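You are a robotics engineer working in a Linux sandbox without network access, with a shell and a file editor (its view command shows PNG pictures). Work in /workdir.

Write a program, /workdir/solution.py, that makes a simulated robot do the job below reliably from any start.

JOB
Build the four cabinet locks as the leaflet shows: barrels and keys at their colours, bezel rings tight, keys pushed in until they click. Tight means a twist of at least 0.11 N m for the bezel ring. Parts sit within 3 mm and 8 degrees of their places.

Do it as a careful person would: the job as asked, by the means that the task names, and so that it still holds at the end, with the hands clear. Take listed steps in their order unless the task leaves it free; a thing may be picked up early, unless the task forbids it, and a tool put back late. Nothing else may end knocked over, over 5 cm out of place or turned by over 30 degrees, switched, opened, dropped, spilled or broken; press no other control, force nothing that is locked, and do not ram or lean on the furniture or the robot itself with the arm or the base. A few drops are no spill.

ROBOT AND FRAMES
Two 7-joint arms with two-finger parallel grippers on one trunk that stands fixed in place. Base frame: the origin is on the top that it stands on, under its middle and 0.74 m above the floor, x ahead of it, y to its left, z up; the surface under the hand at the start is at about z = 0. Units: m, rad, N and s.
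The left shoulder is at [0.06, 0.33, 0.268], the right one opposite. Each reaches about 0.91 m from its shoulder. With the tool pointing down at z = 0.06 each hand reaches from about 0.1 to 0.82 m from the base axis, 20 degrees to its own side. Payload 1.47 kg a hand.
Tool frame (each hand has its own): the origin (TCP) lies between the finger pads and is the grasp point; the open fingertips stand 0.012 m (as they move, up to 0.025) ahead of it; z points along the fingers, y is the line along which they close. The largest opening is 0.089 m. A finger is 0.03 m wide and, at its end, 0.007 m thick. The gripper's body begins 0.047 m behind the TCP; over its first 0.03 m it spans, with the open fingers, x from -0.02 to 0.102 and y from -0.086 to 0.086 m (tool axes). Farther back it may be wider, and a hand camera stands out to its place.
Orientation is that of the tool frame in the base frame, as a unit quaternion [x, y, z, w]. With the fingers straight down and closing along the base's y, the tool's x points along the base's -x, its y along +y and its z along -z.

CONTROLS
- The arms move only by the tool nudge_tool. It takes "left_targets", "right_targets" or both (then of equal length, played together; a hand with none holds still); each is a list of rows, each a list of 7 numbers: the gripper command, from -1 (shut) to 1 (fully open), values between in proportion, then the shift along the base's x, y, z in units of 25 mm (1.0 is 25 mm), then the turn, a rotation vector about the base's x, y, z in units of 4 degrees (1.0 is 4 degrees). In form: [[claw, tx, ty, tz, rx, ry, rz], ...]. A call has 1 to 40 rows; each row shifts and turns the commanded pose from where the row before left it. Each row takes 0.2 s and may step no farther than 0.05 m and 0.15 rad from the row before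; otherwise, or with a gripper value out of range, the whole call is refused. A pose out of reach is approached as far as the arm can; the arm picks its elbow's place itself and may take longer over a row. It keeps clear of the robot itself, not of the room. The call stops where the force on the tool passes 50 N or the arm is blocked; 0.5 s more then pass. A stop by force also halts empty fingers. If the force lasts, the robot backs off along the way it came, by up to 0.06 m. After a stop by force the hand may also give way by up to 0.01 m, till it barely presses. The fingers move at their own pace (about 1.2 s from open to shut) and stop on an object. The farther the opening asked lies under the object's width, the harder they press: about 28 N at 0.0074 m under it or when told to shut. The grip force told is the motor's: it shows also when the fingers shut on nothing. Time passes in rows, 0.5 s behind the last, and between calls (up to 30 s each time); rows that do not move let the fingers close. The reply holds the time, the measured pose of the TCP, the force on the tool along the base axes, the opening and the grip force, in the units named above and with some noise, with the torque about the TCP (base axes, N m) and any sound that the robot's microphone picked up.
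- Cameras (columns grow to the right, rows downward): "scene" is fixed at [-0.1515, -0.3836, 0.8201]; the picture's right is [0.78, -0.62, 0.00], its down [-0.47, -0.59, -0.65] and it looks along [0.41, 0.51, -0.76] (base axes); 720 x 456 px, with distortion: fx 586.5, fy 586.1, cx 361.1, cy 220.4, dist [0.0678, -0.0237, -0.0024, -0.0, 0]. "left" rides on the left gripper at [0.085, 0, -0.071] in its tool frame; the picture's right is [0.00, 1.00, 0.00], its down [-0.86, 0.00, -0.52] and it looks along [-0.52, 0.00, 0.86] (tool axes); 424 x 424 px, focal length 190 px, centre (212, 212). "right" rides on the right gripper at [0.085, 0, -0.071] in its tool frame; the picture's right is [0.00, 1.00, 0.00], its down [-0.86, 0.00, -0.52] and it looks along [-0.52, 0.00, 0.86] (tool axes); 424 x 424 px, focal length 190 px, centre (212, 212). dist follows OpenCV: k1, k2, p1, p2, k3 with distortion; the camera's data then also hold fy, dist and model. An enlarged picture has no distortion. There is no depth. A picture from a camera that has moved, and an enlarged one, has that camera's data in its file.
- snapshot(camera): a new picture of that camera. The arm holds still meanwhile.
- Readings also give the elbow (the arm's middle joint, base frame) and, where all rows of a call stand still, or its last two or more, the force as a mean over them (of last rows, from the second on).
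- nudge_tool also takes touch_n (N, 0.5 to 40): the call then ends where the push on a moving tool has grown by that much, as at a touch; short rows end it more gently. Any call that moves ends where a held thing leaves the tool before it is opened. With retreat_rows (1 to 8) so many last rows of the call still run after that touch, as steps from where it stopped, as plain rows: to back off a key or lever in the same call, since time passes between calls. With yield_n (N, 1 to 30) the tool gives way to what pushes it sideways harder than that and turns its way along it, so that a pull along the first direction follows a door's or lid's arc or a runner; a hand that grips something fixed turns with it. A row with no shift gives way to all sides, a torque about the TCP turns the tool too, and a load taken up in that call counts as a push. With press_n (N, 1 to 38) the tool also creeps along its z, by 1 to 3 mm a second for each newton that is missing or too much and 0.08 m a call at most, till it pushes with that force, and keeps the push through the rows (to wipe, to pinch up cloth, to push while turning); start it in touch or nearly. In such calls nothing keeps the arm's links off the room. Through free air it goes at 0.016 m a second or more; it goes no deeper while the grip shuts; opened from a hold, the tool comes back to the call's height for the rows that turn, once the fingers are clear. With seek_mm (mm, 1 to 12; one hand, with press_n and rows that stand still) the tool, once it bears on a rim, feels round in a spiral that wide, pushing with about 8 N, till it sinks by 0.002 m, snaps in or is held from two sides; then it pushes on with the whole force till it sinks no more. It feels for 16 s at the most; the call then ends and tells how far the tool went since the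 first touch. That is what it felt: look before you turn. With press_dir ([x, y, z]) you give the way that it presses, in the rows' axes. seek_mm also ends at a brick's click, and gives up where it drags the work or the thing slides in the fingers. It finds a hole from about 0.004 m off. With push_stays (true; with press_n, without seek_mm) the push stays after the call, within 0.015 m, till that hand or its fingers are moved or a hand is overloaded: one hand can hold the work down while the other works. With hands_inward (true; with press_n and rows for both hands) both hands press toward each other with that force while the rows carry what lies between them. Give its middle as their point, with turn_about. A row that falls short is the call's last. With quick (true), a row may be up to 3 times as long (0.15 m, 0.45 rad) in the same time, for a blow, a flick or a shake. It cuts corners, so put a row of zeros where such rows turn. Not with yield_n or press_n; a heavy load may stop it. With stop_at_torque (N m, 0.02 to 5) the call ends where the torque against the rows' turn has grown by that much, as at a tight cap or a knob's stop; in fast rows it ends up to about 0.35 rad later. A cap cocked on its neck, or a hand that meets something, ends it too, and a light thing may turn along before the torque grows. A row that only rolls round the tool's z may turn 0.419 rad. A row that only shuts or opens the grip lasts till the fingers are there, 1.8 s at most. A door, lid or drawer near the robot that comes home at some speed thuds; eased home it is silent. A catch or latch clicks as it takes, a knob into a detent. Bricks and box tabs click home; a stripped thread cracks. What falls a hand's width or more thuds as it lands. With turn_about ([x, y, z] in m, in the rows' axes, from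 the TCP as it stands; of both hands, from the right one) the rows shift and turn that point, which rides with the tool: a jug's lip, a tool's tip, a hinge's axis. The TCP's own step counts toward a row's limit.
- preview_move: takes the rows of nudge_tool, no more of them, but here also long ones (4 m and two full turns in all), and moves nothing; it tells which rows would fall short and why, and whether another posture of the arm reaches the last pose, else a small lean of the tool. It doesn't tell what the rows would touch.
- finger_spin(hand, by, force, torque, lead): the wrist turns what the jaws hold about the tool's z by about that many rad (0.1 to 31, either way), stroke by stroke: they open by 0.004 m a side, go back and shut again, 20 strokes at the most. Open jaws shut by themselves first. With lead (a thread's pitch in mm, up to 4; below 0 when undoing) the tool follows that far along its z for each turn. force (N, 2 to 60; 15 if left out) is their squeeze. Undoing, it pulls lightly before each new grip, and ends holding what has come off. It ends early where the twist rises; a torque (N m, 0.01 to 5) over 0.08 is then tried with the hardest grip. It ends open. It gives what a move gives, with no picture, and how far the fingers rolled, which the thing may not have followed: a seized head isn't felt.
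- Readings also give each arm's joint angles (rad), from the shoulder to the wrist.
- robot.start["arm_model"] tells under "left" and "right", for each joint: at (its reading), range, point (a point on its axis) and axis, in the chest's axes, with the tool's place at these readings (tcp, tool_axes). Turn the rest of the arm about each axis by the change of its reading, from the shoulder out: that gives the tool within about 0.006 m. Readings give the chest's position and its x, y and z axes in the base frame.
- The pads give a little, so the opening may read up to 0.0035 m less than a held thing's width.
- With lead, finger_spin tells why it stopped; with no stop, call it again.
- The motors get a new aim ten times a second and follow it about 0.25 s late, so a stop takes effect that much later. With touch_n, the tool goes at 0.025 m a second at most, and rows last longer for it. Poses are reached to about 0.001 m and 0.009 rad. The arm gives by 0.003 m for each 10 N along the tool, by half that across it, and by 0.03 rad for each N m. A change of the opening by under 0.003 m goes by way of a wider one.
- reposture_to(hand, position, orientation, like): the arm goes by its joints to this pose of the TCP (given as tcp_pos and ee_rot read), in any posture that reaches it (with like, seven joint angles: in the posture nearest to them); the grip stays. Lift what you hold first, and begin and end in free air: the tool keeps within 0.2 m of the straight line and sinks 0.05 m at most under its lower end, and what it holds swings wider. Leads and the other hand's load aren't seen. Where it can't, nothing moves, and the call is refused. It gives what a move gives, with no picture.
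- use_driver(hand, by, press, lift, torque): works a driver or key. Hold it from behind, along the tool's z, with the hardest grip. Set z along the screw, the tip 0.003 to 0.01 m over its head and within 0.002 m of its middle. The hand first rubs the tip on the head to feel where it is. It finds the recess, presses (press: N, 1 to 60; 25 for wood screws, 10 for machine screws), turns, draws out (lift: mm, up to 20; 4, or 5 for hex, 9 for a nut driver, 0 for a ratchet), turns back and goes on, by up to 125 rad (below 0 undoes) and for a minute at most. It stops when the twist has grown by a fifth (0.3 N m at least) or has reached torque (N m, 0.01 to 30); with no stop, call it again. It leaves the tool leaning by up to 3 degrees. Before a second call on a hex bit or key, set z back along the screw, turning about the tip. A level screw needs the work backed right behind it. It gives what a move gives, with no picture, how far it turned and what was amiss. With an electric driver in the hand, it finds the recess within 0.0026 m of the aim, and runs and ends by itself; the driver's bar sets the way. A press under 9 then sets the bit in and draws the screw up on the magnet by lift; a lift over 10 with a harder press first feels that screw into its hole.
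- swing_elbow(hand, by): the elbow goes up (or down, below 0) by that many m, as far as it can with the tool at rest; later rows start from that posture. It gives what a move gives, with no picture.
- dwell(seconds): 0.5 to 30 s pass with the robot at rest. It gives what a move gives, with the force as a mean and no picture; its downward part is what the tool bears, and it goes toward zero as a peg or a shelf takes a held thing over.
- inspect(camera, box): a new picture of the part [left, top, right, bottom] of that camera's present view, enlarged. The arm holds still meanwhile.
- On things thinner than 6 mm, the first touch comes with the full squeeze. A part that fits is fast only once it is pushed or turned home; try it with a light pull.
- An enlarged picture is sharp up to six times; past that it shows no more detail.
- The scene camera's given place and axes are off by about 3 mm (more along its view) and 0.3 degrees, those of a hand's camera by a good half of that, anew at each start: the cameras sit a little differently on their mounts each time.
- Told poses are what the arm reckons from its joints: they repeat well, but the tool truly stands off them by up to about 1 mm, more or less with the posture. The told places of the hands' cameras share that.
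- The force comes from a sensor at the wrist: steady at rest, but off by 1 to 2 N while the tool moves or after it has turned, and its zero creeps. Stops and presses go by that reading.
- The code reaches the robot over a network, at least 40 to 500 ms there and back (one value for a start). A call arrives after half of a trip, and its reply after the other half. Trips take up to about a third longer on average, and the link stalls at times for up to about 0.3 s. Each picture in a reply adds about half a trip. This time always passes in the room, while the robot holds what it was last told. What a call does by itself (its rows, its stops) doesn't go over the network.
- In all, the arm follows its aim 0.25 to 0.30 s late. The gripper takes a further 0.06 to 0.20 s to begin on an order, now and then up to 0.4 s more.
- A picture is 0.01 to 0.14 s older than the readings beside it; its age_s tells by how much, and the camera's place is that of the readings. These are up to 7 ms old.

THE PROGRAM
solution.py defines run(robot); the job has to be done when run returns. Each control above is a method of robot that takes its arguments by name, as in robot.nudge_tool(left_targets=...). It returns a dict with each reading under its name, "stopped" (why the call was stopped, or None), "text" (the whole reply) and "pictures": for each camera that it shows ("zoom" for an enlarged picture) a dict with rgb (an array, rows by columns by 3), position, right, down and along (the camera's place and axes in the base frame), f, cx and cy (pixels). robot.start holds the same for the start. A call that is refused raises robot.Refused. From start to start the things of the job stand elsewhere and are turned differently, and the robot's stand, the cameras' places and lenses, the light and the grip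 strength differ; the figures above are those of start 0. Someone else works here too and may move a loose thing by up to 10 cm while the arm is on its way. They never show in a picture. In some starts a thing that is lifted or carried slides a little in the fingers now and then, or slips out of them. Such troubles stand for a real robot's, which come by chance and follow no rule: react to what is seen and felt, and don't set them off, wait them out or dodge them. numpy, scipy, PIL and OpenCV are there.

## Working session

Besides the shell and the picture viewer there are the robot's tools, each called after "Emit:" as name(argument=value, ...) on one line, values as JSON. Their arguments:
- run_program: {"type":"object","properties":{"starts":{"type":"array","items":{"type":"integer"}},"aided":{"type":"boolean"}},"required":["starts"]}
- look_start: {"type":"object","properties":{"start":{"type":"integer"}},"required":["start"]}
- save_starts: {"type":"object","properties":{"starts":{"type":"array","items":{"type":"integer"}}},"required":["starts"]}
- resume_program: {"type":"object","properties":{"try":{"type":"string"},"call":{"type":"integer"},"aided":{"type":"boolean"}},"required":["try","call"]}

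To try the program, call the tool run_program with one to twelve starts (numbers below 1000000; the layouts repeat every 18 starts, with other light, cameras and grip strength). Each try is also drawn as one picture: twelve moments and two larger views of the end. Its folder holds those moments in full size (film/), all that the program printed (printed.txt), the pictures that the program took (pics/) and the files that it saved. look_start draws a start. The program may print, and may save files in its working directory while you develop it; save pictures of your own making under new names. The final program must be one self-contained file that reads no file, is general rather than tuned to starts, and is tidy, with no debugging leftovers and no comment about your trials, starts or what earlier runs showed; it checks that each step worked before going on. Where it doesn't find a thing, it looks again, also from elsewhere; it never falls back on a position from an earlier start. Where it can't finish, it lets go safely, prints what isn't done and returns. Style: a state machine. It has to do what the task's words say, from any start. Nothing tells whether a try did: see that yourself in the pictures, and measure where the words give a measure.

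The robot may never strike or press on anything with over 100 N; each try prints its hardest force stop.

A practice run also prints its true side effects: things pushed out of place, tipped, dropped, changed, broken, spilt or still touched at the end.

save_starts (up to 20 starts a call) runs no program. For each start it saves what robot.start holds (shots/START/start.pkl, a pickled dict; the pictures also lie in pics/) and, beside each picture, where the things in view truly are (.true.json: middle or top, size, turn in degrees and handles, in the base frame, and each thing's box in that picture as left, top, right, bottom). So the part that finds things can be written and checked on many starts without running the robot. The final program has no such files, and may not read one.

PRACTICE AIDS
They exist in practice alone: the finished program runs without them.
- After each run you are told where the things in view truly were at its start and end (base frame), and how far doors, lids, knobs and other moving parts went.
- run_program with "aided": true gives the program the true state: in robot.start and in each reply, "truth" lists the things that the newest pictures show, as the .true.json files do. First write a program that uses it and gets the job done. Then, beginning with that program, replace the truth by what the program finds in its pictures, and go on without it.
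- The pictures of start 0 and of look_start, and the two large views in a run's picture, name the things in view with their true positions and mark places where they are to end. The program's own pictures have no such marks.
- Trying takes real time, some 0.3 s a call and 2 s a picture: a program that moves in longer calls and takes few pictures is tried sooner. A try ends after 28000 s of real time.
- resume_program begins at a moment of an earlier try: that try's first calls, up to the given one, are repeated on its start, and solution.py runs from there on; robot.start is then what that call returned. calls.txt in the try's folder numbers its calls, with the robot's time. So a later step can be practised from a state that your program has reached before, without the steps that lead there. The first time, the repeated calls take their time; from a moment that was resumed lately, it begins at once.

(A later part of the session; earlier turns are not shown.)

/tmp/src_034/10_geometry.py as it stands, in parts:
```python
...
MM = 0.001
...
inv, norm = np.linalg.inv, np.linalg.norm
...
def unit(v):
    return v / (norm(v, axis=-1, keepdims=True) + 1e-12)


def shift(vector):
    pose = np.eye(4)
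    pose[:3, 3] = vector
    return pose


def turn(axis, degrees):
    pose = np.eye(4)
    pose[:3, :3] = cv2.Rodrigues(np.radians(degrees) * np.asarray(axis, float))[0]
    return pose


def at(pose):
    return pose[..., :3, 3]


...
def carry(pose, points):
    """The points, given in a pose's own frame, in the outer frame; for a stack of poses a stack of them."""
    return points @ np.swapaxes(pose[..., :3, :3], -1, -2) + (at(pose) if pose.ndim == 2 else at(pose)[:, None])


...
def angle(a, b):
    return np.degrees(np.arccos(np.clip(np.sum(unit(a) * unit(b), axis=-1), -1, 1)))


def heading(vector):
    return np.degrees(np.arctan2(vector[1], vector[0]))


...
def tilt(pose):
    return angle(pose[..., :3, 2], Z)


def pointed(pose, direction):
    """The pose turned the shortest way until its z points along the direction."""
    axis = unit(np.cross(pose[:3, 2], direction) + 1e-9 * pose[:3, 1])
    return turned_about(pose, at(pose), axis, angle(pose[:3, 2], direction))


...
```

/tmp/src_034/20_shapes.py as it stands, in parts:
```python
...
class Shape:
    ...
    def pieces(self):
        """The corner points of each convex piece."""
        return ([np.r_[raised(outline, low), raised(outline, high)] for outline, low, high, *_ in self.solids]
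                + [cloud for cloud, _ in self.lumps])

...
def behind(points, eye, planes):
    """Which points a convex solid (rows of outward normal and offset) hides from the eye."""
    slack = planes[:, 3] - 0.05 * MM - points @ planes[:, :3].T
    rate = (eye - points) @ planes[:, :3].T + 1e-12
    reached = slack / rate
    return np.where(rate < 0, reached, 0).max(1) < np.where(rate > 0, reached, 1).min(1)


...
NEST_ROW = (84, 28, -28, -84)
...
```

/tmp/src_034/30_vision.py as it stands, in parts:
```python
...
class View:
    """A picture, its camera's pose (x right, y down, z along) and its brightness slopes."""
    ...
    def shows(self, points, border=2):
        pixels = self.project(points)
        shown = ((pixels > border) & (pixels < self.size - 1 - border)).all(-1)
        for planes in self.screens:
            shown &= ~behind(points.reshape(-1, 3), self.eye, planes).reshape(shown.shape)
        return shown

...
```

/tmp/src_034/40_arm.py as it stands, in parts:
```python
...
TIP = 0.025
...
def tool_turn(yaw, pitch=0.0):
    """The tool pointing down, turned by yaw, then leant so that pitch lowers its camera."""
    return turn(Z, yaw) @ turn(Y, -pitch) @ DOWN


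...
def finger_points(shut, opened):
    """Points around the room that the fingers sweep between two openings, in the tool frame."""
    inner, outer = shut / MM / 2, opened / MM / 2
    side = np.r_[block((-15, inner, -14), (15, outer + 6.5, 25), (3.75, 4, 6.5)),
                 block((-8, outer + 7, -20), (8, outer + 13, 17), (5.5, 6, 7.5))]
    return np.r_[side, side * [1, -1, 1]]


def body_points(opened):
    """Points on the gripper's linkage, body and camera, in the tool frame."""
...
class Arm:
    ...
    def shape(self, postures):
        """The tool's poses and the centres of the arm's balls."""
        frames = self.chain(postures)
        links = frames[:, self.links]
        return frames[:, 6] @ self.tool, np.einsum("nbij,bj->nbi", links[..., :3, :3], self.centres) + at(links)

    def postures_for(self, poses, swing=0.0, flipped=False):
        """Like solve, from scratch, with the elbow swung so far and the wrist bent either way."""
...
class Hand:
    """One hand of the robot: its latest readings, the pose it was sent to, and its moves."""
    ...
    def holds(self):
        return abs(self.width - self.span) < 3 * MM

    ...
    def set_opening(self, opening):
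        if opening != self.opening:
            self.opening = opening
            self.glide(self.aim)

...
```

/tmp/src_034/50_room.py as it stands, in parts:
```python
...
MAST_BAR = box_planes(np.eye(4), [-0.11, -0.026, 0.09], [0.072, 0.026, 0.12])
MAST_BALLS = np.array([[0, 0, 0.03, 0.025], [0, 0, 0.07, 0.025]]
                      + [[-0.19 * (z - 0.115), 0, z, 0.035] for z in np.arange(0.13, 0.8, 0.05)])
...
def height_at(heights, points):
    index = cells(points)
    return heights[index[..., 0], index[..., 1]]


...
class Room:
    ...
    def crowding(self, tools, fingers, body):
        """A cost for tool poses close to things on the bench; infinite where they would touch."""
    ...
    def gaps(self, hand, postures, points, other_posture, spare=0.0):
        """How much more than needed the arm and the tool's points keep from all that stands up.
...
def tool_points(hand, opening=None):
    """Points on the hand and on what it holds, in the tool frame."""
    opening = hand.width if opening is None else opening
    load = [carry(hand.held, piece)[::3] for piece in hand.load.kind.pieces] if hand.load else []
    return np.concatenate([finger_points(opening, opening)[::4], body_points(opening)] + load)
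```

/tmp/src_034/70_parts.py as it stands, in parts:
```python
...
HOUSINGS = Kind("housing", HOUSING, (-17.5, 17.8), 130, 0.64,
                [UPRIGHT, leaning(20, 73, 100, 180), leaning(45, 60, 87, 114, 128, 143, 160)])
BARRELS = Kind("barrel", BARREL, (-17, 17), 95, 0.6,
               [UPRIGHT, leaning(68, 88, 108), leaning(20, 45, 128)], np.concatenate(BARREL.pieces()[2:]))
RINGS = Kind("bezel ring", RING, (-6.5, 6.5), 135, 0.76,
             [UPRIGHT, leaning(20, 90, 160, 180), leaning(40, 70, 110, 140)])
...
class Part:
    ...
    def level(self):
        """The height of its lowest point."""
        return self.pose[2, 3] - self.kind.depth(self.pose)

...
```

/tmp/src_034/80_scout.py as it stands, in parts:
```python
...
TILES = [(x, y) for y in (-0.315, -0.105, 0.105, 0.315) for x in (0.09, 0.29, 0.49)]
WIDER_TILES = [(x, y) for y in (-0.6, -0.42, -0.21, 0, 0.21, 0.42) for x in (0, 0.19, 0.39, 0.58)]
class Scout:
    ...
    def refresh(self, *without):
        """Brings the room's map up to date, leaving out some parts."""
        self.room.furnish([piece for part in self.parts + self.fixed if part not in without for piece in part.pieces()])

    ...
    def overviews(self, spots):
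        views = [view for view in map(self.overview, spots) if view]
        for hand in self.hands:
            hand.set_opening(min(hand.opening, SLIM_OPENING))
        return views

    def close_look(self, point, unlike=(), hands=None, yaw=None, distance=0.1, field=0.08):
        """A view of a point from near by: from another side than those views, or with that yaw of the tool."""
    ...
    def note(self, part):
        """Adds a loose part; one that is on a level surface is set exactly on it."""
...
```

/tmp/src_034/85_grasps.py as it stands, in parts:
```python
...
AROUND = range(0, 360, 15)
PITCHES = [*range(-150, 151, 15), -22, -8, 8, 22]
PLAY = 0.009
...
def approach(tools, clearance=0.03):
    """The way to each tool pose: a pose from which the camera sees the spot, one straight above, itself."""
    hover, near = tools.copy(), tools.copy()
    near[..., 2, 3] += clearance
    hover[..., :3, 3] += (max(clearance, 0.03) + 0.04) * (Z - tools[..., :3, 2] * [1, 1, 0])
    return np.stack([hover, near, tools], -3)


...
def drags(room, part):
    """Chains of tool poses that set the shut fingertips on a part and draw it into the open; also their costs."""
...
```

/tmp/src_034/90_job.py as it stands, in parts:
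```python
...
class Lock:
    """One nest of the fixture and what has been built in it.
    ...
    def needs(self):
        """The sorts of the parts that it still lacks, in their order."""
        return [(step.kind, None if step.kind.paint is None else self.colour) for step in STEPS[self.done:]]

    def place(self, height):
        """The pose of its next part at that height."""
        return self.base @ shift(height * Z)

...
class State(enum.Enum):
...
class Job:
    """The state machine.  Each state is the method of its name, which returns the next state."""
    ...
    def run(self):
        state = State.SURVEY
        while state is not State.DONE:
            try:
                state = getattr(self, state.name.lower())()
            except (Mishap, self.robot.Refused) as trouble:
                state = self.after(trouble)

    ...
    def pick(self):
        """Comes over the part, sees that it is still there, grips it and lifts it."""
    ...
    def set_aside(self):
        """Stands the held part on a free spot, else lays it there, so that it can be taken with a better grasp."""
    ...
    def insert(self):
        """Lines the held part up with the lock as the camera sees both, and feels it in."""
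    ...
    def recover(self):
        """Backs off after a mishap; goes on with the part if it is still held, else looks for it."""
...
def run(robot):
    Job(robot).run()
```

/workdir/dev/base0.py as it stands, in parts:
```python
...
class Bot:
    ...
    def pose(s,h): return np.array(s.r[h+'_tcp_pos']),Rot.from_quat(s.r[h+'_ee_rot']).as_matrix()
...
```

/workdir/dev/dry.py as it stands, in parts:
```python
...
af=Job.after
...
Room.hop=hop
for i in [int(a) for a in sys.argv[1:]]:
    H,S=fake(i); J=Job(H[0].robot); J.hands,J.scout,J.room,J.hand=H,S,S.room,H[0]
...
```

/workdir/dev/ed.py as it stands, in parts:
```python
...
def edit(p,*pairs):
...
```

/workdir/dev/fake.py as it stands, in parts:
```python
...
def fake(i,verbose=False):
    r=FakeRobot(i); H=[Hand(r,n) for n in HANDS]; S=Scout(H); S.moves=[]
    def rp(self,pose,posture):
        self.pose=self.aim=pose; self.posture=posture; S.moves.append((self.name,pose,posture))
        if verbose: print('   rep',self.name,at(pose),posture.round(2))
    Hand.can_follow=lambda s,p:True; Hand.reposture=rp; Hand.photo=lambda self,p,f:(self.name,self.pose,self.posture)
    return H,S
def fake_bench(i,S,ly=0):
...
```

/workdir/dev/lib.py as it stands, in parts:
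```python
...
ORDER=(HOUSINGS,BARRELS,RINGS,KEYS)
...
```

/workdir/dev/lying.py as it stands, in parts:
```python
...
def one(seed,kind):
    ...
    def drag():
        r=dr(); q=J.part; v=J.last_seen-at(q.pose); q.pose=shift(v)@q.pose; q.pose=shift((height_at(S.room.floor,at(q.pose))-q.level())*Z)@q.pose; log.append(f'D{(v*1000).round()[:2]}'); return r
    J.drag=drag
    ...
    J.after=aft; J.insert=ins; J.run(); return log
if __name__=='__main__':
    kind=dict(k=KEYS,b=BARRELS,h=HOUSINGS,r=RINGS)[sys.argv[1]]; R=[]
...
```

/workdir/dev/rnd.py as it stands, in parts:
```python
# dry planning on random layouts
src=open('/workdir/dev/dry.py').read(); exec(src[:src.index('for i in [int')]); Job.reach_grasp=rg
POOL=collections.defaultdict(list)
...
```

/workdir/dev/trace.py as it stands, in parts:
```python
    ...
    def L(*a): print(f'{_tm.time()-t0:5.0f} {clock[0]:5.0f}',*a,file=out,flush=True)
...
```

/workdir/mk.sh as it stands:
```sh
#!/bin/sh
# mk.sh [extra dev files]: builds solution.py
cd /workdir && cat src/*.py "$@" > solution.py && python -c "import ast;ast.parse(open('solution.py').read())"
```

```bash
cd /workdir; cat > dev/cover.py <<'E'
# which bench spots the overviews show (columns and mast as screens)
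src=open('/workdir/dev/dry.py').read(); exec(src[:src.index('for i in [int')])
def photo(h,p,field):
    cam=h.pose@h.mount; loc=carry(inv(cam),p); cam=pointed(cam,p-at(cam)); f=430*norm(loc)/field
    v=View(np.zeros((430,430,3),np.uint8),cam,f,(215,215),owner=h); v.balls=np.concatenate([np.c_[x.arm.shape(x.posture[None])[1][0],x.arm.radii][:x.arm.trunk] for x in HH]+[MAST_BALLS]); return v
Hand.photo=photo
def clear(v,P):
    d=v.eye-P; t=np.clip(np.einsum('nbk,nk->nb',v.balls[:,:3]-P[:,None],d)/(d*d).sum(1)[:,None],0,1)
    return v.shows(P,20)&((norm(P[:,None]+t[...,None]*d[:,None]-v.balls[:,:3],axis=2)-v.balls[:,3]).min(1)>.004)&~behind(P,v.eye,MAST_BAR)
if __name__=='__main__':
  xs,ys=np.arange(-.02,.3,.02),np.arange(.56,-.62,-.02)
  P=np.array([[x,y,.012] for x in xs for y in ys])
  for i in map(int,sys.argv[1:]):
    HH,S=fake(i); fake_bench(i,S)
    a=sum(clear(v,P) for v in S.overviews(TILES)); W=S.overviews(WIDER_TILES); b=sum(clear(v,P) for v in W)
    print(i,len(W),len(WIDER_TILES),at(S.fixture))
    c=np.where(height_at(S.room.floor,P)>.04,'#',np.where(a>0,'.',np.where(b>0,'w','?'))).reshape(len(xs),-1)
    for x,r in zip(xs[::-1],c[::-1]): print(f'{x:5.2f}',''.join(r))
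E
python dev/cover.py 8 5
```

```text
Traceback (most recent call last):
  File "/workdir/dev/cover.py", line 15, in <module>
    a=sum(clear(v,P) for v in S.overviews(TILES)); W=S.overviews(WIDER_TILES); b=sum(clear(v,P) for v in W)
  File "/workdir/dev/cover.py", line 15, in <genexpr>
    a=sum(clear(v,P) for v in S.overviews(TILES)); W=S.overviews(WIDER_TILES); b=sum(clear(v,P) for v in W)
          ~~~~~^^^^^
  File "/workdir/dev/cover.py", line 8, in clear
    d=v.eye-P; t=np.clip(np.einsum('nbk,nk->nb',v.balls[:,:3]-P[:,None],d)/(d*d).sum(1)[:,None],0,1)
      ^^^^^
AttributeError: 'tuple' object has no attribute 'eye'
```

```bash
cd /workdir; md5sum solution.py /tmp/solution_034.py; sed -i 's/    HH,S=fake(i); fake_bench(i,S)/    HH,S=fake(i); fake_bench(i,S); Hand.photo=photo/' dev/cover.py; python dev/cover.py 8 5
```

```text
28a81d131fc40bbbf0e28df65d46a14c  solution.py
28a81d131fc40bbbf0e28df65d46a14c  /tmp/solution_034.py
8 21 24 [0.246  0.0485 0.    ]
 0.28 ?wwwww.............................................wwwwwwwww
 0.26 ?wwwww.............................................wwwwwwwww
 0.24 ?wwwww.............................................wwwwwwwww
 0.22 ?wwwww.............................................wwwwwwwww
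 0.20 ?wwwww.............................................wwwwwwwww
 0.18 ?wwww...............................................wwwwwwww
 0.16 ?wwww...............................................wwwwwwww
 0.14 ?wwww...............................................wwwwwwww
 0.12 ?wwww.....####.............................####.....wwwwwwww
 0.10 ?wwww...w######...........................######w...wwwwwwww
 0.08 ?wwww.www######...........................######www..wwwwwww
 0.06 wwwwwwww########.........................########wwwwwwwwwww
 0.04 ?????????######............###............######????wwwwwwww
 0.02 ?????????######...........#####...........######????wwwwwwww
 0.00 ??????????####............#####............####?????wwwwwwww
-0.02 ???????????ww.............#####.............ww??????wwwwwwww
5 21 24 [ 0.296  -0.0515  0.    ]
 0.28 wwwwww.............................................wwwwwwwww
 0.26 wwwwww.............................................wwwwwwwww
 0.24 wwwwww.............................................wwwwwwwww
 0.22 wwwwww.............................................wwwwwwwww
 0.20 wwwwww.............................................wwwwwwwww
 0.18 wwwww...............................................wwwwwwww
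 0.16 wwwww...............................................wwwwwwww
 0.14 wwwww...............................................wwwwwwww
 0.12 wwwww.....####.............................####.....wwwwwwww
 0.10 wwwww...w######...........................######w...wwwwwwww
 0.08 wwwww.ww?######...........................######www..wwwwwww
 0.06 wwwwwwww########.........................########wwwwwwwwwww
 0.04 w????????######............###............######????wwwwwwww
 0.02 ?????????######...........#####...........######????wwwwwwww
 0.00 ??????????####............#####............####?????wwwwwwww
-0.02 ????????????w.............#####.............ww??????wwwwwwww
```

```bash
cd /workdir; python - <<'E'
import sys; sys.path.insert(0,'/workdir/dev'); from ed import edit
edit('80',("""        for lean, roll in itertools.product((0.06, 0.13, 0.22), range(0, 360, 30)):
            way = unit(0.4 * Z + lean * inward)
""","""        for veer, lean, roll in itertools.product((0, -60, 60), (0.06, 0.13, 0.22), range(0, 360, 30)):
            way = unit(0.4 * Z + lean * carry(turn(Z, veer), inward))
"""),("costs.append(15 * lean + 1.5 * (roll % 90 > 0))","costs.append(abs(veer) / 10 + 15 * lean + 1.5 * (roll % 90 > 0))"))
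E
python dev/cover.py 8 5 | grep -v "^ 0.[12][2-8]"
cat > dev/edge.py <<'E'
# can a standing part be looked at and taken, at each spot of a grid?  edge.py layout kind xs ys
src=open('/workdir/dev/dry.py').read(); exec(src[:src.index('for i in [int')]); Job.reach_grasp=rg
def one(i,kind,x,y,verbose=False):
    H,S=fake(i); J=Job(H[0].robot); J.hands,J.scout,J.room,J.hand=H,S,S.room,H[0]
    Hand.photo=lambda h,p,f:View(np.zeros((4,4,3)),h.pose@h.mount,1,(0,0))
    for h in H: h.set_opening(.03); h.posture=h.rest; h.pose=h.aim=h.rest_pose
    fake_bench(i,S); log=[]; J.locks=[Lock(c,S.fixture@shift(v*MM*Y)) for c,v in zip(S.colours,NEST_ROW)]
    for l in J.locks:
        while l.done<ORDER.index(kind): l.stack.append(Part(l.step.built,None,l.place(l.step.end))); S.fixed.append(l.stack[-1])
    if min(norm([x-.06,abs(y)-.33])-.063,norm([x,y])-.046)<norm(kind.points[:,:2],axis=1).max()+.004: return '#'
    p=Part(*J.locks[0].needs()[0],shift([x,y,height_at(S.room.floor,np.array([x,y,0]))-kind.foot]),1)
    if ((np.concatenate(p.pieces()))@S.room.leaflet[:,:3].T-S.room.leaflet[:,3]).max(1).min()<0: return 'L'
    V=[]
    for _ in range(2): V+=filter(None,[S.close_look(at(p.pose),V)])
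    if not V: return 'B'
    narrow=angle(V[0].eye-at(p.pose),V[1].eye-at(p.pose))<12
    S.note(p)
    def ex(pt,w):
        d=getattr(J,'dropped',None); J.dropped=None
        if d:
            if tilt(d.pose)>45: d.pose=shift(-d.level()*Z)@d.pose
            log.append('A'); S.note(d)
        elif J.part not in S.parts: S.note(J.part)
    S.examine=ex; S.hunt=lambda *a:True; S.overviews=lambda s:[]; J.survey=lambda:State.CHOOSE; J.finish=lambda:State.DONE
    def aft(t): log.append('!'+str(t)); return State.DONE if sum(v[0]=='!' for v in log)>0 else af(J,t)
    def ins(): log.append('OK'); return State.DONE
    dr=J.drag
    def drag():
        r=dr(); q=J.part; v=J.last_seen-at(q.pose); q.pose=shift(v)@q.pose; q.pose=shift((height_at(S.room.floor,at(q.pose))-q.level())*Z)@q.pose; log.append(f'D{(v*1000).round()[:2]}'); return r
    J.drag=drag; ch=J.choose; J.choose=lambda:ch() if J.locks[0].failures<3 else State.DONE
    J.after=aft; J.insert=ins; J.run()
    if verbose: print(log,[(v.eye*1000).round() for v in V])
    return 'X' if log[-1]!='OK' else 'n' if narrow else 'd' if any(v[0]=='D' for v in log) else 'a' if 'A' in log else '.'
if __name__=='__main__':
    kind=dict(b=BARRELS,h=HOUSINGS,r=RINGS)[sys.argv[2]]; ys=list(eval(sys.argv[4])); print(sys.argv[1:])
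    for x in eval(sys.argv[3]): print(f'{x:4d}',' '.join(one(int(sys.argv[1]),kind,x*MM,y*MM,len(sys.argv)>5) for y in ys),flush=True)
E
(timeout 550 python dev/edge.py 8 r "range(140,-1,-20)" "range(490,350,-20)" > /tmp/a.txt 2>&1 & timeout 550 python dev/edge.py 8 r "range(140,-1,-20)" "range(300,30,-30)" > /tmp/b.txt 2>&1; wait); cat /tmp/a.txt /tmp/b.txt
```

```text
8 24 24 [0.246  0.0485 0.    ]
 0.20 ?wwwww.............................................wwwwwwwww
 0.10 ?wwww...w######...........................######w...wwwwwwww
 0.08 wwwww.www######...........................######www..wwwwwww
 0.06 wwwwwwww########.........................########wwwwwwwwwww
 0.04 wwwwwwwww######............###............######wwwwwwwwwwww
 0.02 wwwwwwwww######...........#####...........######wwwwwwwwwwww
 0.00 wwwwwwwwww####............#####............####wwwwwwwwwwwww
-0.02 wwwwwwwwwwwww.............#####.............ww?wwwwwwwwwwwww
5 24 24 [ 0.296  -0.0515  0.    ]
 0.20 wwwwww.............................................wwwwwwwww
 0.10 wwwww...w######...........................######w...wwwwwwww
 0.08 wwwww.www######...........................######www..wwwwwww
 0.06 wwwwwwww########.........................########wwwwwwwwwww
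 0.04 wwwwwwwww######............###............######wwwwwwwwwwww
 0.02 wwwwwwwww######...........#####...........######wwwwwwwwwwww
 0.00 wwwwwwwww?####............#####............####wwwwwwwwwwwww
-0.02 wwwwwwwwww??w.............#####.............ww?wwwwwwwwwwwww
['8', 'r', 'range(140,-1,-20)', 'range(490,350,-20)']
 140 . . . . . . X
 120 . . . . . X #
 100 . . . . X # #
  80 . . . X X # #
  60 . . . X # # #
  40 . . d X B # #
  20 . . . X X # #
   0 . . . X X B #
['8', 'r', 'range(140,-1,-20)', 'range(300,30,-30)']
 140 X . . . . . . . .
 120 # X . . . . . . .
 100 # # . . . . . . .
  80 # # X . . . . . .
  60 # # X . . . . . .
  40 # # X . . . . . .
  20 # # X . . . . . #
   0 # B X X X . . . #
```

```bash
cd /workdir; python - <<'E'
import sys; sys.path.insert(0,'/workdir/dev'); from ed import edit
edit('85',("""    starts = np.array([shift(spot) @ tool_turn(spin, pitch) @ shift([-0.015 * np.sign(pitch), 0, -TIP])
                       for spot in top + np.outer([-6 * MM, 6 * MM], part.pose[:3, 2] * [1, 1, 0])
                       for spin in AROUND[::2] for pitch in (0, -5, 5, -25, 25)])
""","""    lying = abs(tilt(part.pose) - 90) < 45
    starts = np.array([shift(top + offset * turn(Z, heading(part.pose[:3, 2]) if lying else spin)[:3, 0])
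                       @ tool_turn(spin, pitch) @ shift([-0.015 * np.sign(pitch), 0, -TIP])
                       for offset in (-6 * MM, 6 * MM) for spin in AROUND[::2]
                       for pitch in (0, -5, 5, -25, 25, -45, 45)])
"""),("np.concatenate([approach(starts), ends[:, None]], 1)","np.concatenate([approach(starts, 0.012), ends[:, None]], 1)"))
E
time (timeout 550 python dev/edge.py 8 r "(80,60,40,20)" "(415,)" v > /tmp/a.txt 2>&1 & timeout 550 python dev/edge.py 8 r "(140,80,40,0)" "(300,240,210)" v > /tmp/b.txt 2>&1; wait); cat /tmp/a.txt /tmp/b.txt
```

```text
['8', 'r', '(80,60,40,20)', '(415,)', 'v']
['!no hand can reach the bezel ring'] [array([172., 415., 175.]), array([123., 430., 193.])]
  80 X
  60 B
['!no hand can reach the bezel ring'] [array([ 18., 540., 151.]), array([ 75., 444., 193.])]
  40 X
['!no hand can reach the bezel ring'] [array([-44., 525., 151.]), array([ 55., 444., 193.])]
  20 X
['8', 'r', '(140,80,40,0)', '(300,240,210)', 'v']
['!no hand can reach the bezel ring'] [array([174., 270., 191.]), array([211., 359., 175.])]
['OK'] [array([237., 159., 151.]), array([118., 115., 151.])]
['OK'] [array([204., 100., 151.]), array([267., 210., 151.])]
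 140 X . .
['!no hand can reach the bezel ring'] [array([ 87., 195., 191.]), array([172., 239., 173.])]
['OK'] [array([144., 100., 151.]), array([ 17., 100., 151.])]
  80 # X .
['!no hand can reach the bezel ring'] [array([ 75., 211., 193.]), array([126., 208., 175.])]
['OK'] [array([104., 100., 151.]), array([-57., 128., 151.])]
  40 # X .
['D[ 85. -23.]', 'OK'] [array([-63., 130., 151.]), array([-119.,  196.,  151.])]
['!the bezel ring cannot be brought to a free spot'] [array([ 64., 100., 151.]), array([-97., 128., 151.])]
   0 # d X
real	2m40.494s
user	4m17.943s
sys	0m0.745s
```

```bash
cd /workdir; cat > /tmp/d.py <<'E'
import sys
src=open('/workdir/dev/dry.py').read(); exec(src[:src.index('for i in [int')]); Job.reach_grasp=rg
H,S=fake(8); fake_bench(8,S); R=S.room
for h in H: h.set_opening(.03); h.posture=h.rest; h.pose=h.aim=h.rest_pose
for x,y in ((.14,.3),(.08,.24),(.06,.415)):
    p=Part(RINGS,None,shift([x,y,.0065]),1); ch,co=drags(R,p); f=np.isfinite(co); print(x,y,f.sum(),len(co))
    out=heading(at(p.pose)-H[0].arm.shoulder); pts=tool_points(H[0],PLAY)
    for spin,pitch in itertools.product((out,out+180),(-45,-25,25,45)):
        t=shift(at(p.pose)+.0065*Z+.006*turn(Z,out)[:3,0])@tool_turn(spin,pitch)@shift([-0.015*np.sign(pitch),0,-TIP])
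        if t[:3,2]@turn(Z,out)[:3,0]>0: continue
        c=approach(t,.012)
        for fl in (False,True):
            q,ok=H[0].arm.postures_for(c,0,fl)
            print(round(spin),pitch,fl,R.crowding(t[None],finger_points(0,0),body_points(0)),ok,R.gaps(H[0],q,pts,H[1].rest),q[2].round(2))
E
python /tmp/d.py; grep -l "fall short\|REFUSED" runs/0[23]*/trace.txt | wc -l; grep -h "REFUSED" runs/0[23]*/trace.txt | cut -c12- | sort | uniq -c | sort -rn | head
```

```text
0.14 0.3 10038 60480
-21 -45 False [inf] [False False False] [ 0.0372 -0.0133 -0.0102] [ 0.36 -0.08  0.    2.87 -0.    1.14  3.14]
-21 -45 True [inf] [False False False] [ 0.0372 -0.0133 -0.0102] [ 0.36  0.56  0.    2.44  3.14 -0.93  0.  ]
-21 -25 False [inf] [False False False] [-0.022  -0.0501 -0.0571] [ 0.36 -0.66  0.    3.18 -0.    1.06  3.14]
-21 -25 True [inf] [False False False] [-0.022  -0.0501 -0.0571] [ 0.36  0.18  0.    2.72  3.14 -0.68  0.  ]
159 25 False [inf] [ True False False] [ 0.0101 -0.0173 -0.0126] [ 0.36 -0.66  0.    3.18 -0.    1.06 -0.  ]
159 25 True [inf] [False False False] [ 0.0101 -0.0172 -0.0126] [ 0.36  0.18  0.    2.72  3.14 -0.68  3.14]
159 45 False [inf] [ True  True  True] [ 0.0371 -0.0136 -0.0105] [ 0.36 -0.08  0.    2.87 -0.    1.14 -0.  ]
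159 45 True [inf] [False False False] [ 0.0371 -0.0136 -0.0105] [ 0.36  0.56  0.    2.44  3.14 -0.93  3.14]
0.08 0.24 18877 60480
-78 -45 False [1.] [False False False] [ 0.0333 -0.0066 -0.0038] [ 1.35 -0.06  0.    2.85 -0.    1.14  3.14]
-78 -45 True [1.] [False False False] [ 0.0078 -0.019  -0.023 ] [ 1.35  0.57  0.    2.41  3.14 -0.95  0.  ]
-78 -25 False [inf] [False False False] [-0.0155 -0.0441 -0.0514] [ 1.35 -0.61  0.    3.16 -0.    1.03  3.14]
-78 -25 True [inf] [False False False] [-0.0155 -0.0441 -0.0514] [ 1.35  0.19  0.    2.7   3.14 -0.69  0.  ]
102 25 False [inf] [ True False False] [ 0.0168 -0.0108 -0.0065] [ 1.35 -0.61  0.    3.16 -0.    1.03 -0.  ]
102 25 True [inf] [False False False] [-0.0019 -0.0108 -0.0074] [ 1.35  0.19  0.    2.7   3.14 -0.69  3.14]
102 45 False [1.9071] [ True  True  True] [ 0.0165 -0.0069 -0.004 ] [ 1.35 -0.06  0.    2.85 -0.    1.14 -0.  ]
102 45 True [1.9071] [False False False] [ 0.0078 -0.019  -0.0229] [ 1.35  0.57  0.    2.41  3.14 -0.95  3.14]
0.06 0.415 10264 60480
90 -45 False [inf] [False False False] [-0.096  -0.0465 -0.0465] [-1.57 -0.08  0.    2.87 -0.    1.14  3.14]
90 -45 True [inf] [False False False] [-0.1353 -0.0858 -0.0858] [-1.57  0.56  0.    2.44  3.14 -0.93  0.  ]
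90 -25 False [inf] [False False False] [-0.0224 -0.0504 -0.0574] [-1.57 -0.66  0.    3.18 -0.    1.06  3.14]
90 -25 True [inf] [False False False] [-0.0503 -0.0504 -0.0574] [-1.57  0.18  0.    2.72  3.14 -0.68  0.  ]
270 25 False [inf] [ True False False] [ 0.0097 -0.0176 -0.0129] [-1.57 -0.66  0.    3.18 -0.    1.06 -0.  ]
270 25 True [inf] [False False False] [-0.0503 -0.0207 -0.0207] [-1.57  0.18  0.    2.72  3.14 -0.68  3.14]
270 45 False [inf] [ True  True  True] [-0.096  -0.0465 -0.0465] [-1.57 -0.08  0.    2.87 -0.    1.14 -0.  ]
270 45 True [inf] [False False False] [-0.1353 -0.0858 -0.0858] [-1.57  0.56  0.    2.44  3.14 -0.93  3.14]
46
    231    REFUSED reposture_to it found no way there; nothing moved
```

```bash
cd /workdir; cp /tmp/src_034/85_grasps.py src/85_grasps.py; diff -r src /tmp/src_034; cat > dev/x21.py <<'E'

# practice harness: after the survey, stands parts in awkward spots and leaves the program believing they have not moved
MAXMIS=20
def EXPERIMENT(job,L):
    G=globals(); survey0=job.survey
    def survey():
        r=survey0(); S=job.scout; y=S.fixture[1,3]
        plan=[(RINGS,(.045,.432 if y>0 else .225)),(BARRELS,(.035,-.44)),(HOUSINGS,(.02,.13) if y>0 else (.03,-.2))]
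        for kind,spot in plan:
            spot=np.r_[spot,0]; job.lock=job.locks[0]
            job.part=p=min((q for q in S.parts if q.kind is kind and tilt(q.pose)<5),key=lambda q:norm(at(q.pose)-spot))
            fs,ex=G['free_spots'],S.examine
            try:
                G['free_spots']=lambda room,near:[spot]; S.examine=lambda *a:None
                nd=job.lock.needs; job.lock.needs=lambda:[(None,None)]
                gr=G['grasps']; G['grasps']=lambda room,part,pit:gr(room,part,PITCHES)
                job.pick(); job.set_aside(); S.parts.append(p); S.refresh(); L('HIDDEN',p,spot)
            except Mishap as e:
                L('HARNESS',e); G['free_spots']=fs; S.examine=ex
                if job.hand.load and job.hand.holds(): job.set_aside()
                else: job.recover()
            finally:
                G['free_spots'],S.examine,G['grasps']=fs,ex,gr; del job.lock.needs; job.lock.failures=0
        job.tried.clear()
        return r
    job.survey=survey
E
./mk.sh dev/trace.py dev/x21.py
```

```text
diff -r src/80_scout.py /tmp/src_034/80_scout.py
38,39c38,39
<         for veer, lean, roll in itertools.product((0, -60, 60), (0.06, 0.13, 0.22), range(0, 360, 30)):
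<             way = unit(0.4 * Z + lean * carry(turn(Z, veer), inward))
---
>         for lean, roll in itertools.product((0.06, 0.13, 0.22), range(0, 360, 30)):
>             way = unit(0.4 * Z + lean * inward)
41c41
<             costs.append(abs(veer) / 10 + 15 * lean + 1.5 * (roll % 90 > 0))
---
>             costs.append(15 * lean + 1.5 * (roll % 90 > 0))
```

Emit:
run_program(starts=[8,13,15,26], aided=true)

```text
start 8: the program ran to its end; ended at 372 s after 254 calls; force stops 0; side effects: none; picture: runs/036_start8/film.png
truly, at the start (base frame, m): lock housing middle [0.367, 0.103, 0.018], turned 99.0 degrees; red barrel middle [0.293, -0.142, 0.025], turned 86.0 degrees; lock housing middle [0.148, 0.159, 0.018], turned -90.0 degrees; yellow barrel middle [0.098, 0.046, 0.017], turned -134.0 degrees; lock housing middle [0.193, -0.087, 0.018], turned -86.0 degrees; green barrel middle [0.332, -0.16, 0.025], turned -152.0 degrees; lock housing middle [0.304, -0.028, 0.018], turned -109.0 degrees; blue barrel middle [0.228, -0.178, 0.025], turned 157.0 degrees; bezel ring middle [0.139, 0.388, 0.007], turned -115.0 degrees; red key middle [0.249, -0.216, 0.033], turned -90.0 degrees; bezel ring middle [0.226, 0.237, 0.015], turned 117.0 degrees; yellow key middle [0.357, -0.216, 0.033], turned -90.0 degrees; bezel ring middle [0.254, 0.296, 0.015], turned 56.0 degrees; green key middle [0.195, -0.216, 0.033], turned -90.0 degrees; bezel ring middle [0.383, 0.221, 0.012], turned -29.0 degrees; blue key middle [0.303, -0.216, 0.033], turned -90.0 degrees
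truly, at the end (base frame, m): lock housing middle [0.367, 0.103, 0.018], turned 99.0 degrees; lock housing middle [0.115, 0.198, 0.018], turned -91.0 degrees; yellow barrel middle [0.098, 0.046, 0.017], turned -134.0 degrees; green barrel middle [0.332, -0.16, 0.025], turned -152.0 degrees; lock housing middle [0.304, -0.028, 0.018], turned -109.0 degrees; blue barrel middle [0.391, -0.081, 0.017], turned -169.0 degrees; bezel ring middle [0.171, 0.079, 0.007], turned -157.0 degrees; red key middle [0.249, -0.216, 0.033], turned -90.0 degrees; bezel ring middle [0.226, 0.237, 0.015], turned 117.0 degrees; yellow key middle [0.357, -0.216, 0.033], turned -90.0 degrees; bezel ring middle [0.254, 0.296, 0.015], turned 56.0 degrees; green key middle [0.195, -0.216, 0.033], turned -90.0 degrees; bezel ring middle [0.383, 0.221, 0.012], turned -29.0 degrees; blue key middle [0.303, -0.216, 0.033], turned -90.0 degrees; grease tin middle [0.276, -0.695, 0.01], turned -90.0 degrees; cabinet lock leaflet middle [0.568, 0.104, 0.133], turned -92.0 degrees
CRASH

start 13: the program ran to its end; ended at 1890 s after 963 calls; force stops 0; side effects: none; picture: runs/036_start13/film.png
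truly, at the start (base frame, m): lock housing middle [0.356, 0.344, 0.026], turned -61.0 degrees; red barrel middle [0.267, -0.141, 0.025], turned 71.0 degrees; lock housing middle [0.149, 0.035, 0.018], turned -147.0 degrees; yellow barrel middle [0.228, -0.129, 0.025], turned -138.0 degrees; lock housing middle [0.435, 0.066, 0.018], turned 164.0 degrees; green barrel middle [0.365, -0.187, 0.025], turned 135.0 degrees; lock housing middle [0.204, 0.019, 0.018], turned -133.0 degrees; blue barrel middle [0.302, -0.064, 0.027], turned 52.0 degrees; bezel ring middle [0.061, 0.215, 0.007], turned 66.0 degrees; red key middle [0.299, -0.216, 0.033], turned -90.0 degrees; bezel ring middle [0.282, 0.225, 0.015], turned 131.0 degrees; yellow key middle [0.407, -0.216, 0.033], turned -90.0 degrees; bezel ring middle [0.391, 0.21, 0.012], turned -89.0 degrees; green key middle [0.245, -0.216, 0.033], turned -90.0 degrees; bezel ring middle [0.511, 0.316, 0.007], turned -92.0 degrees; blue key middle [0.353, -0.216, 0.033], turned -90.0 degrees
truly, at the end (base frame, m): lock housing middle [0.296, 0.02, 0.028], turned 87.0 degrees; lock housing middle [0.296, -0.035, 0.028], turned -94.0 degrees; lock housing middle [0.296, 0.077, 0.028], turned 88.0 degrees; green barrel middle [0.296, 0.02, 0.032], turned 91.0 degrees; lock housing middle [0.296, 0.132, 0.028], turned -94.0 degrees; blue barrel middle [0.296, -0.035, 0.032], turned 91.0 degrees; bezel ring middle [0.296, 0.132, 0.045], turned 9.0 degrees; red key middle [0.296, 0.132, 0.049], turned -90.0 degrees; bezel ring middle [0.296, 0.077, 0.045], turned 114.0 degrees; yellow key middle [0.297, 0.076, 0.049], turned -90.0 degrees; bezel ring middle [0.296, 0.02, 0.045], turned -94.0 degrees; green key middle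 [0.297, 0.02, 0.049], turned -90.0 degrees; bezel ring middle [0.296, -0.035, 0.045], turned -140.0 degrees; blue key middle [0.297, -0.035, 0.049], turned -90.0 degrees; cabinet lock leaflet middle [0.604, 0.03, 0.133], turned -90.0 degrees

start 15: the program ran to its end; ended at 2086 s after 983 calls; force stops 0; side effects: none; picture: runs/036_start15/film.png
truly, at the start (base frame, m): lock housing middle [0.341, 0.12, 0.018], turned 43.0 degrees; red barrel middle [0.353, -0.104, 0.017], turned -171.0 degrees; lock housing middle [0.308, 0.371, 0.018], turned 176.0 degrees; yellow barrel middle [0.083, -0.217, 0.017], turned 42.0 degrees; lock housing middle [0.021, 0.224, 0.018], turned -111.0 degrees; green barrel middle [0.405, -0.161, 0.017], turned 164.0 degrees; lock housing middle [0.351, 0.059, 0.018], turned 67.0 degrees; blue barrel middle [0.271, -0.211, 0.025], turned -63.0 degrees; bezel ring middle [0.148, 0.183, 0.011], turned -63.0 degrees; red key middle [0.249, -0.266, 0.033], turned -90.0 degrees; bezel ring middle [0.211, 0.207, 0.015], turned 67.0 degrees; yellow key middle [0.357, -0.266, 0.033], turned -90.0 degrees; bezel ring middle [0.43, 0.302, 0.007], turned -22.0 degrees; green key middle [0.195, -0.266, 0.033], turned -90.0 degrees; bezel ring middle [0.375, 0.304, 0.012], turned -20.0 degrees; blue key middle [0.303, -0.266, 0.033], turned -90.0 degrees
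truly, at the end (base frame, m): lock housing middle [0.246, 0.082, 0.028], turned -94.0 degrees; red barrel middle [0.246, 0.081, 0.032], turned -90.0 degrees; lock housing middle [0.246, -0.085, 0.028], turned 87.0 degrees; lock housing middle [0.246, -0.03, 0.028], turned -92.0 degrees; green barrel middle [0.246, -0.03, 0.032], turned 88.0 degrees; lock housing middle [0.246, 0.026, 0.028], turned 91.0 degrees; blue barrel middle [0.246, -0.085, 0.032], turned -88.0 degrees; bezel ring middle [0.246, 0.082, 0.045], turned -170.0 degrees; red key middle [0.247, 0.081, 0.049], turned -90.0 degrees; bezel ring middle [0.246, -0.03, 0.045], turned 41.0 degrees; yellow key middle [0.357, -0.266, 0.033], turned -90.0 degrees; bezel ring middle [0.43, 0.302, 0.007], turned -22.0 degrees; green key middle [0.247, -0.03, 0.049], turned -93.0 degrees; bezel ring middle [0.246, -0.085, 0.045], turned -174.0 degrees; blue key middle [0.247, -0.085, 0.049], turned -88.0 degrees; cabinet lock leaflet middle [0.575, -0.017, 0.133], turned -91.0 degrees
Not done: the yellow lock lacks its barrel, bezel ring, key (the yellow barrel cannot be brought to a free spot).

start 26: the program ran to its end; ended at 1532 s after 935 calls; force stops 0; side effects: none; picture: runs/036_start26/film.png
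truly, at the start (base frame, m): lock housing middle [0.367, 0.103, 0.018], turned 99.0 degrees; red barrel middle [0.293, -0.142, 0.025], turned 86.0 degrees; lock housing middle [0.148, 0.159, 0.018], turned -90.0 degrees; lock housing middle [0.193, -0.087, 0.018], turned -86.0 degrees; green barrel middle [0.332, -0.16, 0.025], turned -152.0 degrees; lock housing middle [0.304, -0.028, 0.018], turned -109.0 degrees; blue barrel middle [0.228, -0.178, 0.025], turned 157.0 degrees; red key middle [0.249, -0.216, 0.033], turned -90.0 degrees; bezel ring middle [0.226, 0.237, 0.015], turned 117.0 degrees; yellow key middle [0.357, -0.216, 0.033], turned -90.0 degrees; bezel ring middle [0.254, 0.296, 0.015], turned 56.0 degrees; green key middle [0.195, -0.216, 0.033], turned -90.0 degrees; bezel ring middle [0.383, 0.221, 0.012], turned -29.0 degrees; blue key middle [0.303, -0.216, 0.033], turned -90.0 degrees; cabinet lock leaflet middle [0.568, 0.104, 0.133], turned -92.0 degrees
truly, at the end (base frame, m): lock housing middle [0.246, 0.02, 0.028], turned 88.0 degrees; red barrel middle [0.246, 0.133, 0.032], turned 90.0 degrees; lock housing middle [0.246, -0.036, 0.028], turned -93.0 degrees; lock housing middle [0.246, 0.077, 0.028], turned -94.0 degrees; green barrel middle [0.246, 0.02, 0.032], turned -90.0 degrees; lock housing middle [0.246, 0.133, 0.028], turned -93.0 degrees; blue barrel middle [0.246, -0.036, 0.032], turned 88.0 degrees; bezel ring middle [0.246, 0.133, 0.045], turned -144.0 degrees; red key middle [0.246, 0.133, 0.049], turned -90.0 degrees; bezel ring middle [0.246, 0.077, 0.045], turned 86.0 degrees; yellow key middle [0.246, 0.077, 0.049], turned -90.0 degrees; bezel ring middle [0.246, -0.036, 0.045], turned 15.0 degrees; green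 key middle [0.247, 0.02, 0.049], turned -90.0 degrees; bezel ring middle [0.246, 0.02, 0.045], turned -52.0 degrees; blue key middle [0.246, -0.036, 0.049], turned -91.0 degrees; cabinet lock leaflet middle [0.568, 0.104, 0.133], turned -92.0 degrees
```

```bash
cd /workdir; ./mk.sh; for n in 8 13 15 26; do echo == $n; grep -E "HIDDEN|HARNESS|MISHAP|END|SEARCH|DRAG" runs/036_start$n/trace.txt | cut -c1-150| head -30; done; tail -12 runs/036_start8/trace.txt | cut -c1-160
```

```text
== 8
  362   292 HARNESS the bezel ring cannot be brought to a free spot
  411   330 HARNESS the blue barrel cannot be brought to a free spot
  449   362 HARNESS the fingers missed the housing
    job.pick(); job.set_aside(); S.parts.append(p); S.refresh(); L('HIDDEN',p,spot)
  458   372 END mishaps 0 cpu 55 MB 279 [0, 0, 0, 0]
== 13
  386   340 HARNESS the bezel ring cannot be brought to a free spot
  443   388 HARNESS the yellow barrel cannot be brought to a free spot
  516   445 HIDDEN housing [0.02 0.13 0.  ]
  626   538 MISHAP the housing is not where it was
  633   544 SEARCH #324 green housing
  762   658 SEARCH #392 blue blue barrel
  779   675 MISHAP the fingers missed the housing
  793   688 SEARCH #409 blue housing
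 2142  1890 END mishaps 2 cpu 89 MB 279 [4, 4, 4, 4]
== 15
  420   360 HARNESS the bezel ring cannot be brought to a free spot
  488   416 HIDDEN yellow barrel [ 0.035 -0.44   0.   ]
  536   451 HARNESS the housing cannot be brought to a free spot
  869   718 MISHAP the yellow barrel is not where it was
  875   724 SEARCH #451 yellow yellow barrel
 1273  1052 MISHAP the yellow barrel cannot be brought to a free spot
 1327  1080 MISHAP the yellow barrel cannot be brought to a free spot
 1423  1128 MISHAP the yellow barrel cannot be brought to a free spot
 1485  1160 MISHAP the yellow barrel cannot be brought to a free spot
 1581  1212 MISHAP the yellow barrel cannot be brought to a free spot
 1643  1244 MISHAP the yellow barrel cannot be brought to a free spot
 1744  1299 MISHAP the yellow barrel cannot be brought to a free spot
 1805  1331 MISHAP the yellow barrel cannot be brought to a free spot
 1870  1363 MISHAP the yellow barrel cannot be brought to a free spot
 1918  1413 SEARCH #668 yellow yellow barrel
 2688  2086 END mishaps 10 cpu 478 MB 292 [4, 1, 4, 4]
== 26
  353   287 HARNESS the bezel ring cannot be brought to a free spot
  403   325 HARNESS the blue barrel cannot be brought to a free spot
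  459   372 HIDDEN housing [0.02 0.13 0.  ]
  517   417 MISHAP the fingers missed the housing
  528   426 SEARCH #307 yellow housing
  594   481 MISHAP the housing is not where it was
  602   486 SEARCH #357 green housing
 1931  1532 END mishaps 2 cpu 102 MB 279 [4, 4, 4, 4]
  File "solution.py", line 1469, in examine
    part = views and self.identify(views, point, self.missing(wanted))
                     ~~~~~~~~~~~~~^^^^^^^^^^^^^^^^^^^^^^^^^^^^^^^^^^^^
  File "solution.py", line 1458, in identify
    found = likeliest(found + [part for part in finder.candidates(sorts, point, group, 3 if group else 1)
                                                ~~~~~~~~~~~~~~~~~^^^^^^^^^^^^^^^^^^^^^^^^^^^^^^^^^^^^^^^^
  File "solution.py", line 1317, in candidates
    for pose in self.guesses(kind, colour, kind.rests[group], point, count)]
                                           ^^^^^^^^^^
AttributeError: 'NoneType' object has no attribute 'rests'

  458   372 END mishaps 0 cpu 55 MB 279 [0, 0, 0, 0]
```

```bash
cd /workdir; cat dev/tr.sh; awk '$2>=940 && $2<=1130' runs/036_start15/trace.txt | cut -c1-190 | uniq -c -f2 | head -70; echo; awk '$2>=250 && $2<=330' runs/036_start26/trace.txt | cut -c1-190 | uniq -c -f2 | head -40
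```

```text
#!/bin/bash
# tr.sh RUN from to : the trace between two sim times
cut -c7- /workdir/runs/$1*/trace.txt | awk -v a=$2 -v b=$3 '$1>=a && $1<=b' | sed 's/stopped in row [0-9]* ([a-z]* hand): //; s/; the commanded.*//; s/the force on the tool changed.*/TOUCH/; s/ it found no way.*//' | uniq -f1 -c | cut -c6-200 | sed 's/^ 1 //'
      1  1193  1015   note #621 yellow barrel [35.4, -440.1, 17.0] tilt 0.0 yaw 126.4 0.75
      1  1193  1015   examined #621 [35.0, -440.3, 16.9]
      1  1193  1015 PICK #621 yellow yellow barrel
      1  1198  1019   grasp right [30.8, -443.6, 53.8] tilt 150.0 yaw -143.6 held [13.4, 0.0, 34.7] tilt 150.0 yaw 90.0 q [-2.16, -0.57, -0.05, 2.86, 0.13, 1.35, 0.25]
      1  1201  1022   sight #626 yellow barrel [-0.5, -0.2, -0.0] 0.77
      1  1204  1026   feel #628 left -0.3 off [-0.3, -0.0] F [0.1, 0.2, -0.2] w 23.7
      1  1205  1028   shut 14.7 F [-0.1, 0.3, -0.2]
      1  1208  1031 CARRY #631 yellow yellow barrel
      1  1211  1032   fit_spin 0.84 yaw -65.8
      1  1211  1032   load #633 [0.0, -0.1, -0.3] swing 0.5 True
      1  1229  1032 SET_ASIDE #633 yellow yellow barrel
      1  1249  1052   fit_spin 0.84 yaw -66.1
      1  1249  1052   load #635 [-0.1, -0.0, 0.1] swing 0.3 True
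      1  1273  1052 MISHAP the yellow barrel cannot be brought to a free spot
      1  1273  1052 RECOVER #635 yellow yellow barrel
      1  1298  1079 SET_ASIDE #636 yellow yellow barrel
      1  1300  1080   fit_spin 0.84 yaw -66.4
      1  1300  1080   load #638 [-0.2, -0.1, 0.1] swing 0.5 True
      1  1327  1080 MISHAP the yellow barrel cannot be brought to a free spot
      1  1327  1080 RECOVER #638 yellow yellow barrel
      1  1327  1080 CARRY #638 yellow yellow barrel
      1  1356  1110   fit_spin 0.84 yaw -66.2
      1  1356  1110   load #640 [-0.1, 0.0, 0.1] swing 0.3 True
      1  1372  1110 SET_ASIDE #640 yellow yellow barrel
      1  1390  1128   fit_spin 0.83 yaw -66.3
      1  1390  1128   load #642 [-0.1, 0.0, 0.1] swing 0.1 True
      1  1423  1128 MISHAP the yellow barrel cannot be brought to a free spot
      1  1423  1128 RECOVER #642 yellow yellow barrel
      1  1423  1128 SET_ASIDE #642 yellow yellow barrel

      1   309   252   note #173 red barrel [292.1, -142.4, 25.0] tilt 0.0 yaw 74.9 0.71
      1   309   252   examined #173 [293.0, -142.9, 25.9]
      1   319   260   note #179 blue key [302.5, -216.3, 48.0] tilt 0.0 yaw -0.2 0.60
      1   319   260   examined #179 [302.5, -218.0, 46.1]
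      1   329   268   note #185 red key [248.3, -216.2, 48.0] tilt 0.0 yaw -0.5 0.58
      1   329   268   examined #185 [248.0, -215.7, 49.0]
      1   329   268 PICK #185 red bezel ring
      1   341   277   grasp left [148.7, 395.4, 30.9] tilt 150.0 yaw 39.1 held [2.2, 0.0, 26.9] tilt 150.0 yaw -17.2 q [-0.64, -0.46, -0.02, 2.87, 0.0, 1.26, 0.02]
      1   344   279   sight #191 bezel ring [-1.6, -0.5, 0.0] 0.84
      1   346   282   feel #193 left 0.2 off [0.1, -0.4] F [-0.2, 0.0, 0.0] w 37.8
      1   347   284   shut 28.9 F [-0.1, 0.0, 0.0]
      1   351   286 SET_ASIDE #196 red bezel ring
      1   353   287   load #198 [-0.2, -0.0, -0.3] swing 0.5 False
      1   353   287 HARNESS the bezel ring cannot be brought to a free spot
      1   353   287 SET_ASIDE #198 red bezel ring
      1   356   289   load #200 [0.0, 0.0, -0.0] swing 0.1 False
      1   370   297   ! 204 nudge_tool stopped in row 17 (left hand): the force on the tool changed by as much as was asked; the commanded pose now lies on the row's line, as far along as the tool g
      1   370   297   feel #204 left 3.6 off [0.2, 0.1] F [-0.1, -0.2, 0.3] w 28.9
      1   382   307   note #213 bezel ring [170.8, 79.9, 6.5] tilt 0.0 yaw -74.9 0.91
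      1   382   307   examined #213 [170.2, 80.0, 7.2]
      1   382   307 PICK #213 red blue barrel
      1   393   314   grasp left [227.6, -178.0, 54.7] tilt 180.0 yaw -97.7 held [0.0, -0.0, 29.7] tilt 180.0 yaw -105.0 q [1.25, 0.34, 0.0, 1.92, -0.0, 0.89, -0.45]
      1   395   317   sight #218 blue barrel [0.6, 0.8, 0.0] 0.73
      1   397   320   feel #220 left -0.1 off [0.0, 0.4] F [0.0, 0.0, 0.1] w 23.0
      1   399   322   shut 14.4 F [0.1, 0.0, 0.2]
      1   401   324 SET_ASIDE #223 red blue barrel
      1   403   325   fit_spin 0.81 yaw 67.0
      1   403   325   load #225 [-0.1, -0.2, -0.3] swing 0.6 True
      1   403   325 HARNESS the blue barrel cannot be brought to a free spot
      1   403   325 SET_ASIDE #225 red blue barrel
      1   406   327   fit_spin 0.81 yaw 66.9
      1   406   327   load #227 [0.0, -0.0, -0.0] swing 0.1 True
```

```bash
cd /workdir; cat > dev/eg.sh <<'E'
#!/bin/sh
cd /workdir
(timeout 560 python dev/edge.py 15 b "(80,50,20)" "(-430,-460,-490)" > /tmp/a.txt 2>&1 & (timeout 280 python dev/edge.py 15 r "(80,50,20)" "(430,460,490)"; timeout 280 python dev/edge.py 8 h "(80,50,20)" "(435,460,490)") > /tmp/b.txt 2>&1; wait); cat /tmp/a.txt /tmp/b.txt
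E
chmod +x dev/eg.sh; time dev/eg.sh
```

```text
['15', 'b', '(80,50,20)', '(-430,-460,-490)']
  80 . . .
  50 X X .
  20 X X .
['15', 'r', '(80,50,20)', '(430,460,490)']
  80 X X .
  50 X X .
  20 X B n
['8', 'h', '(80,50,20)', '(435,460,490)']
  80 . . .
  50 . . .
  20 X . .
real	5m12.867s
user	8m19.697s
sys	0m7.200s
```

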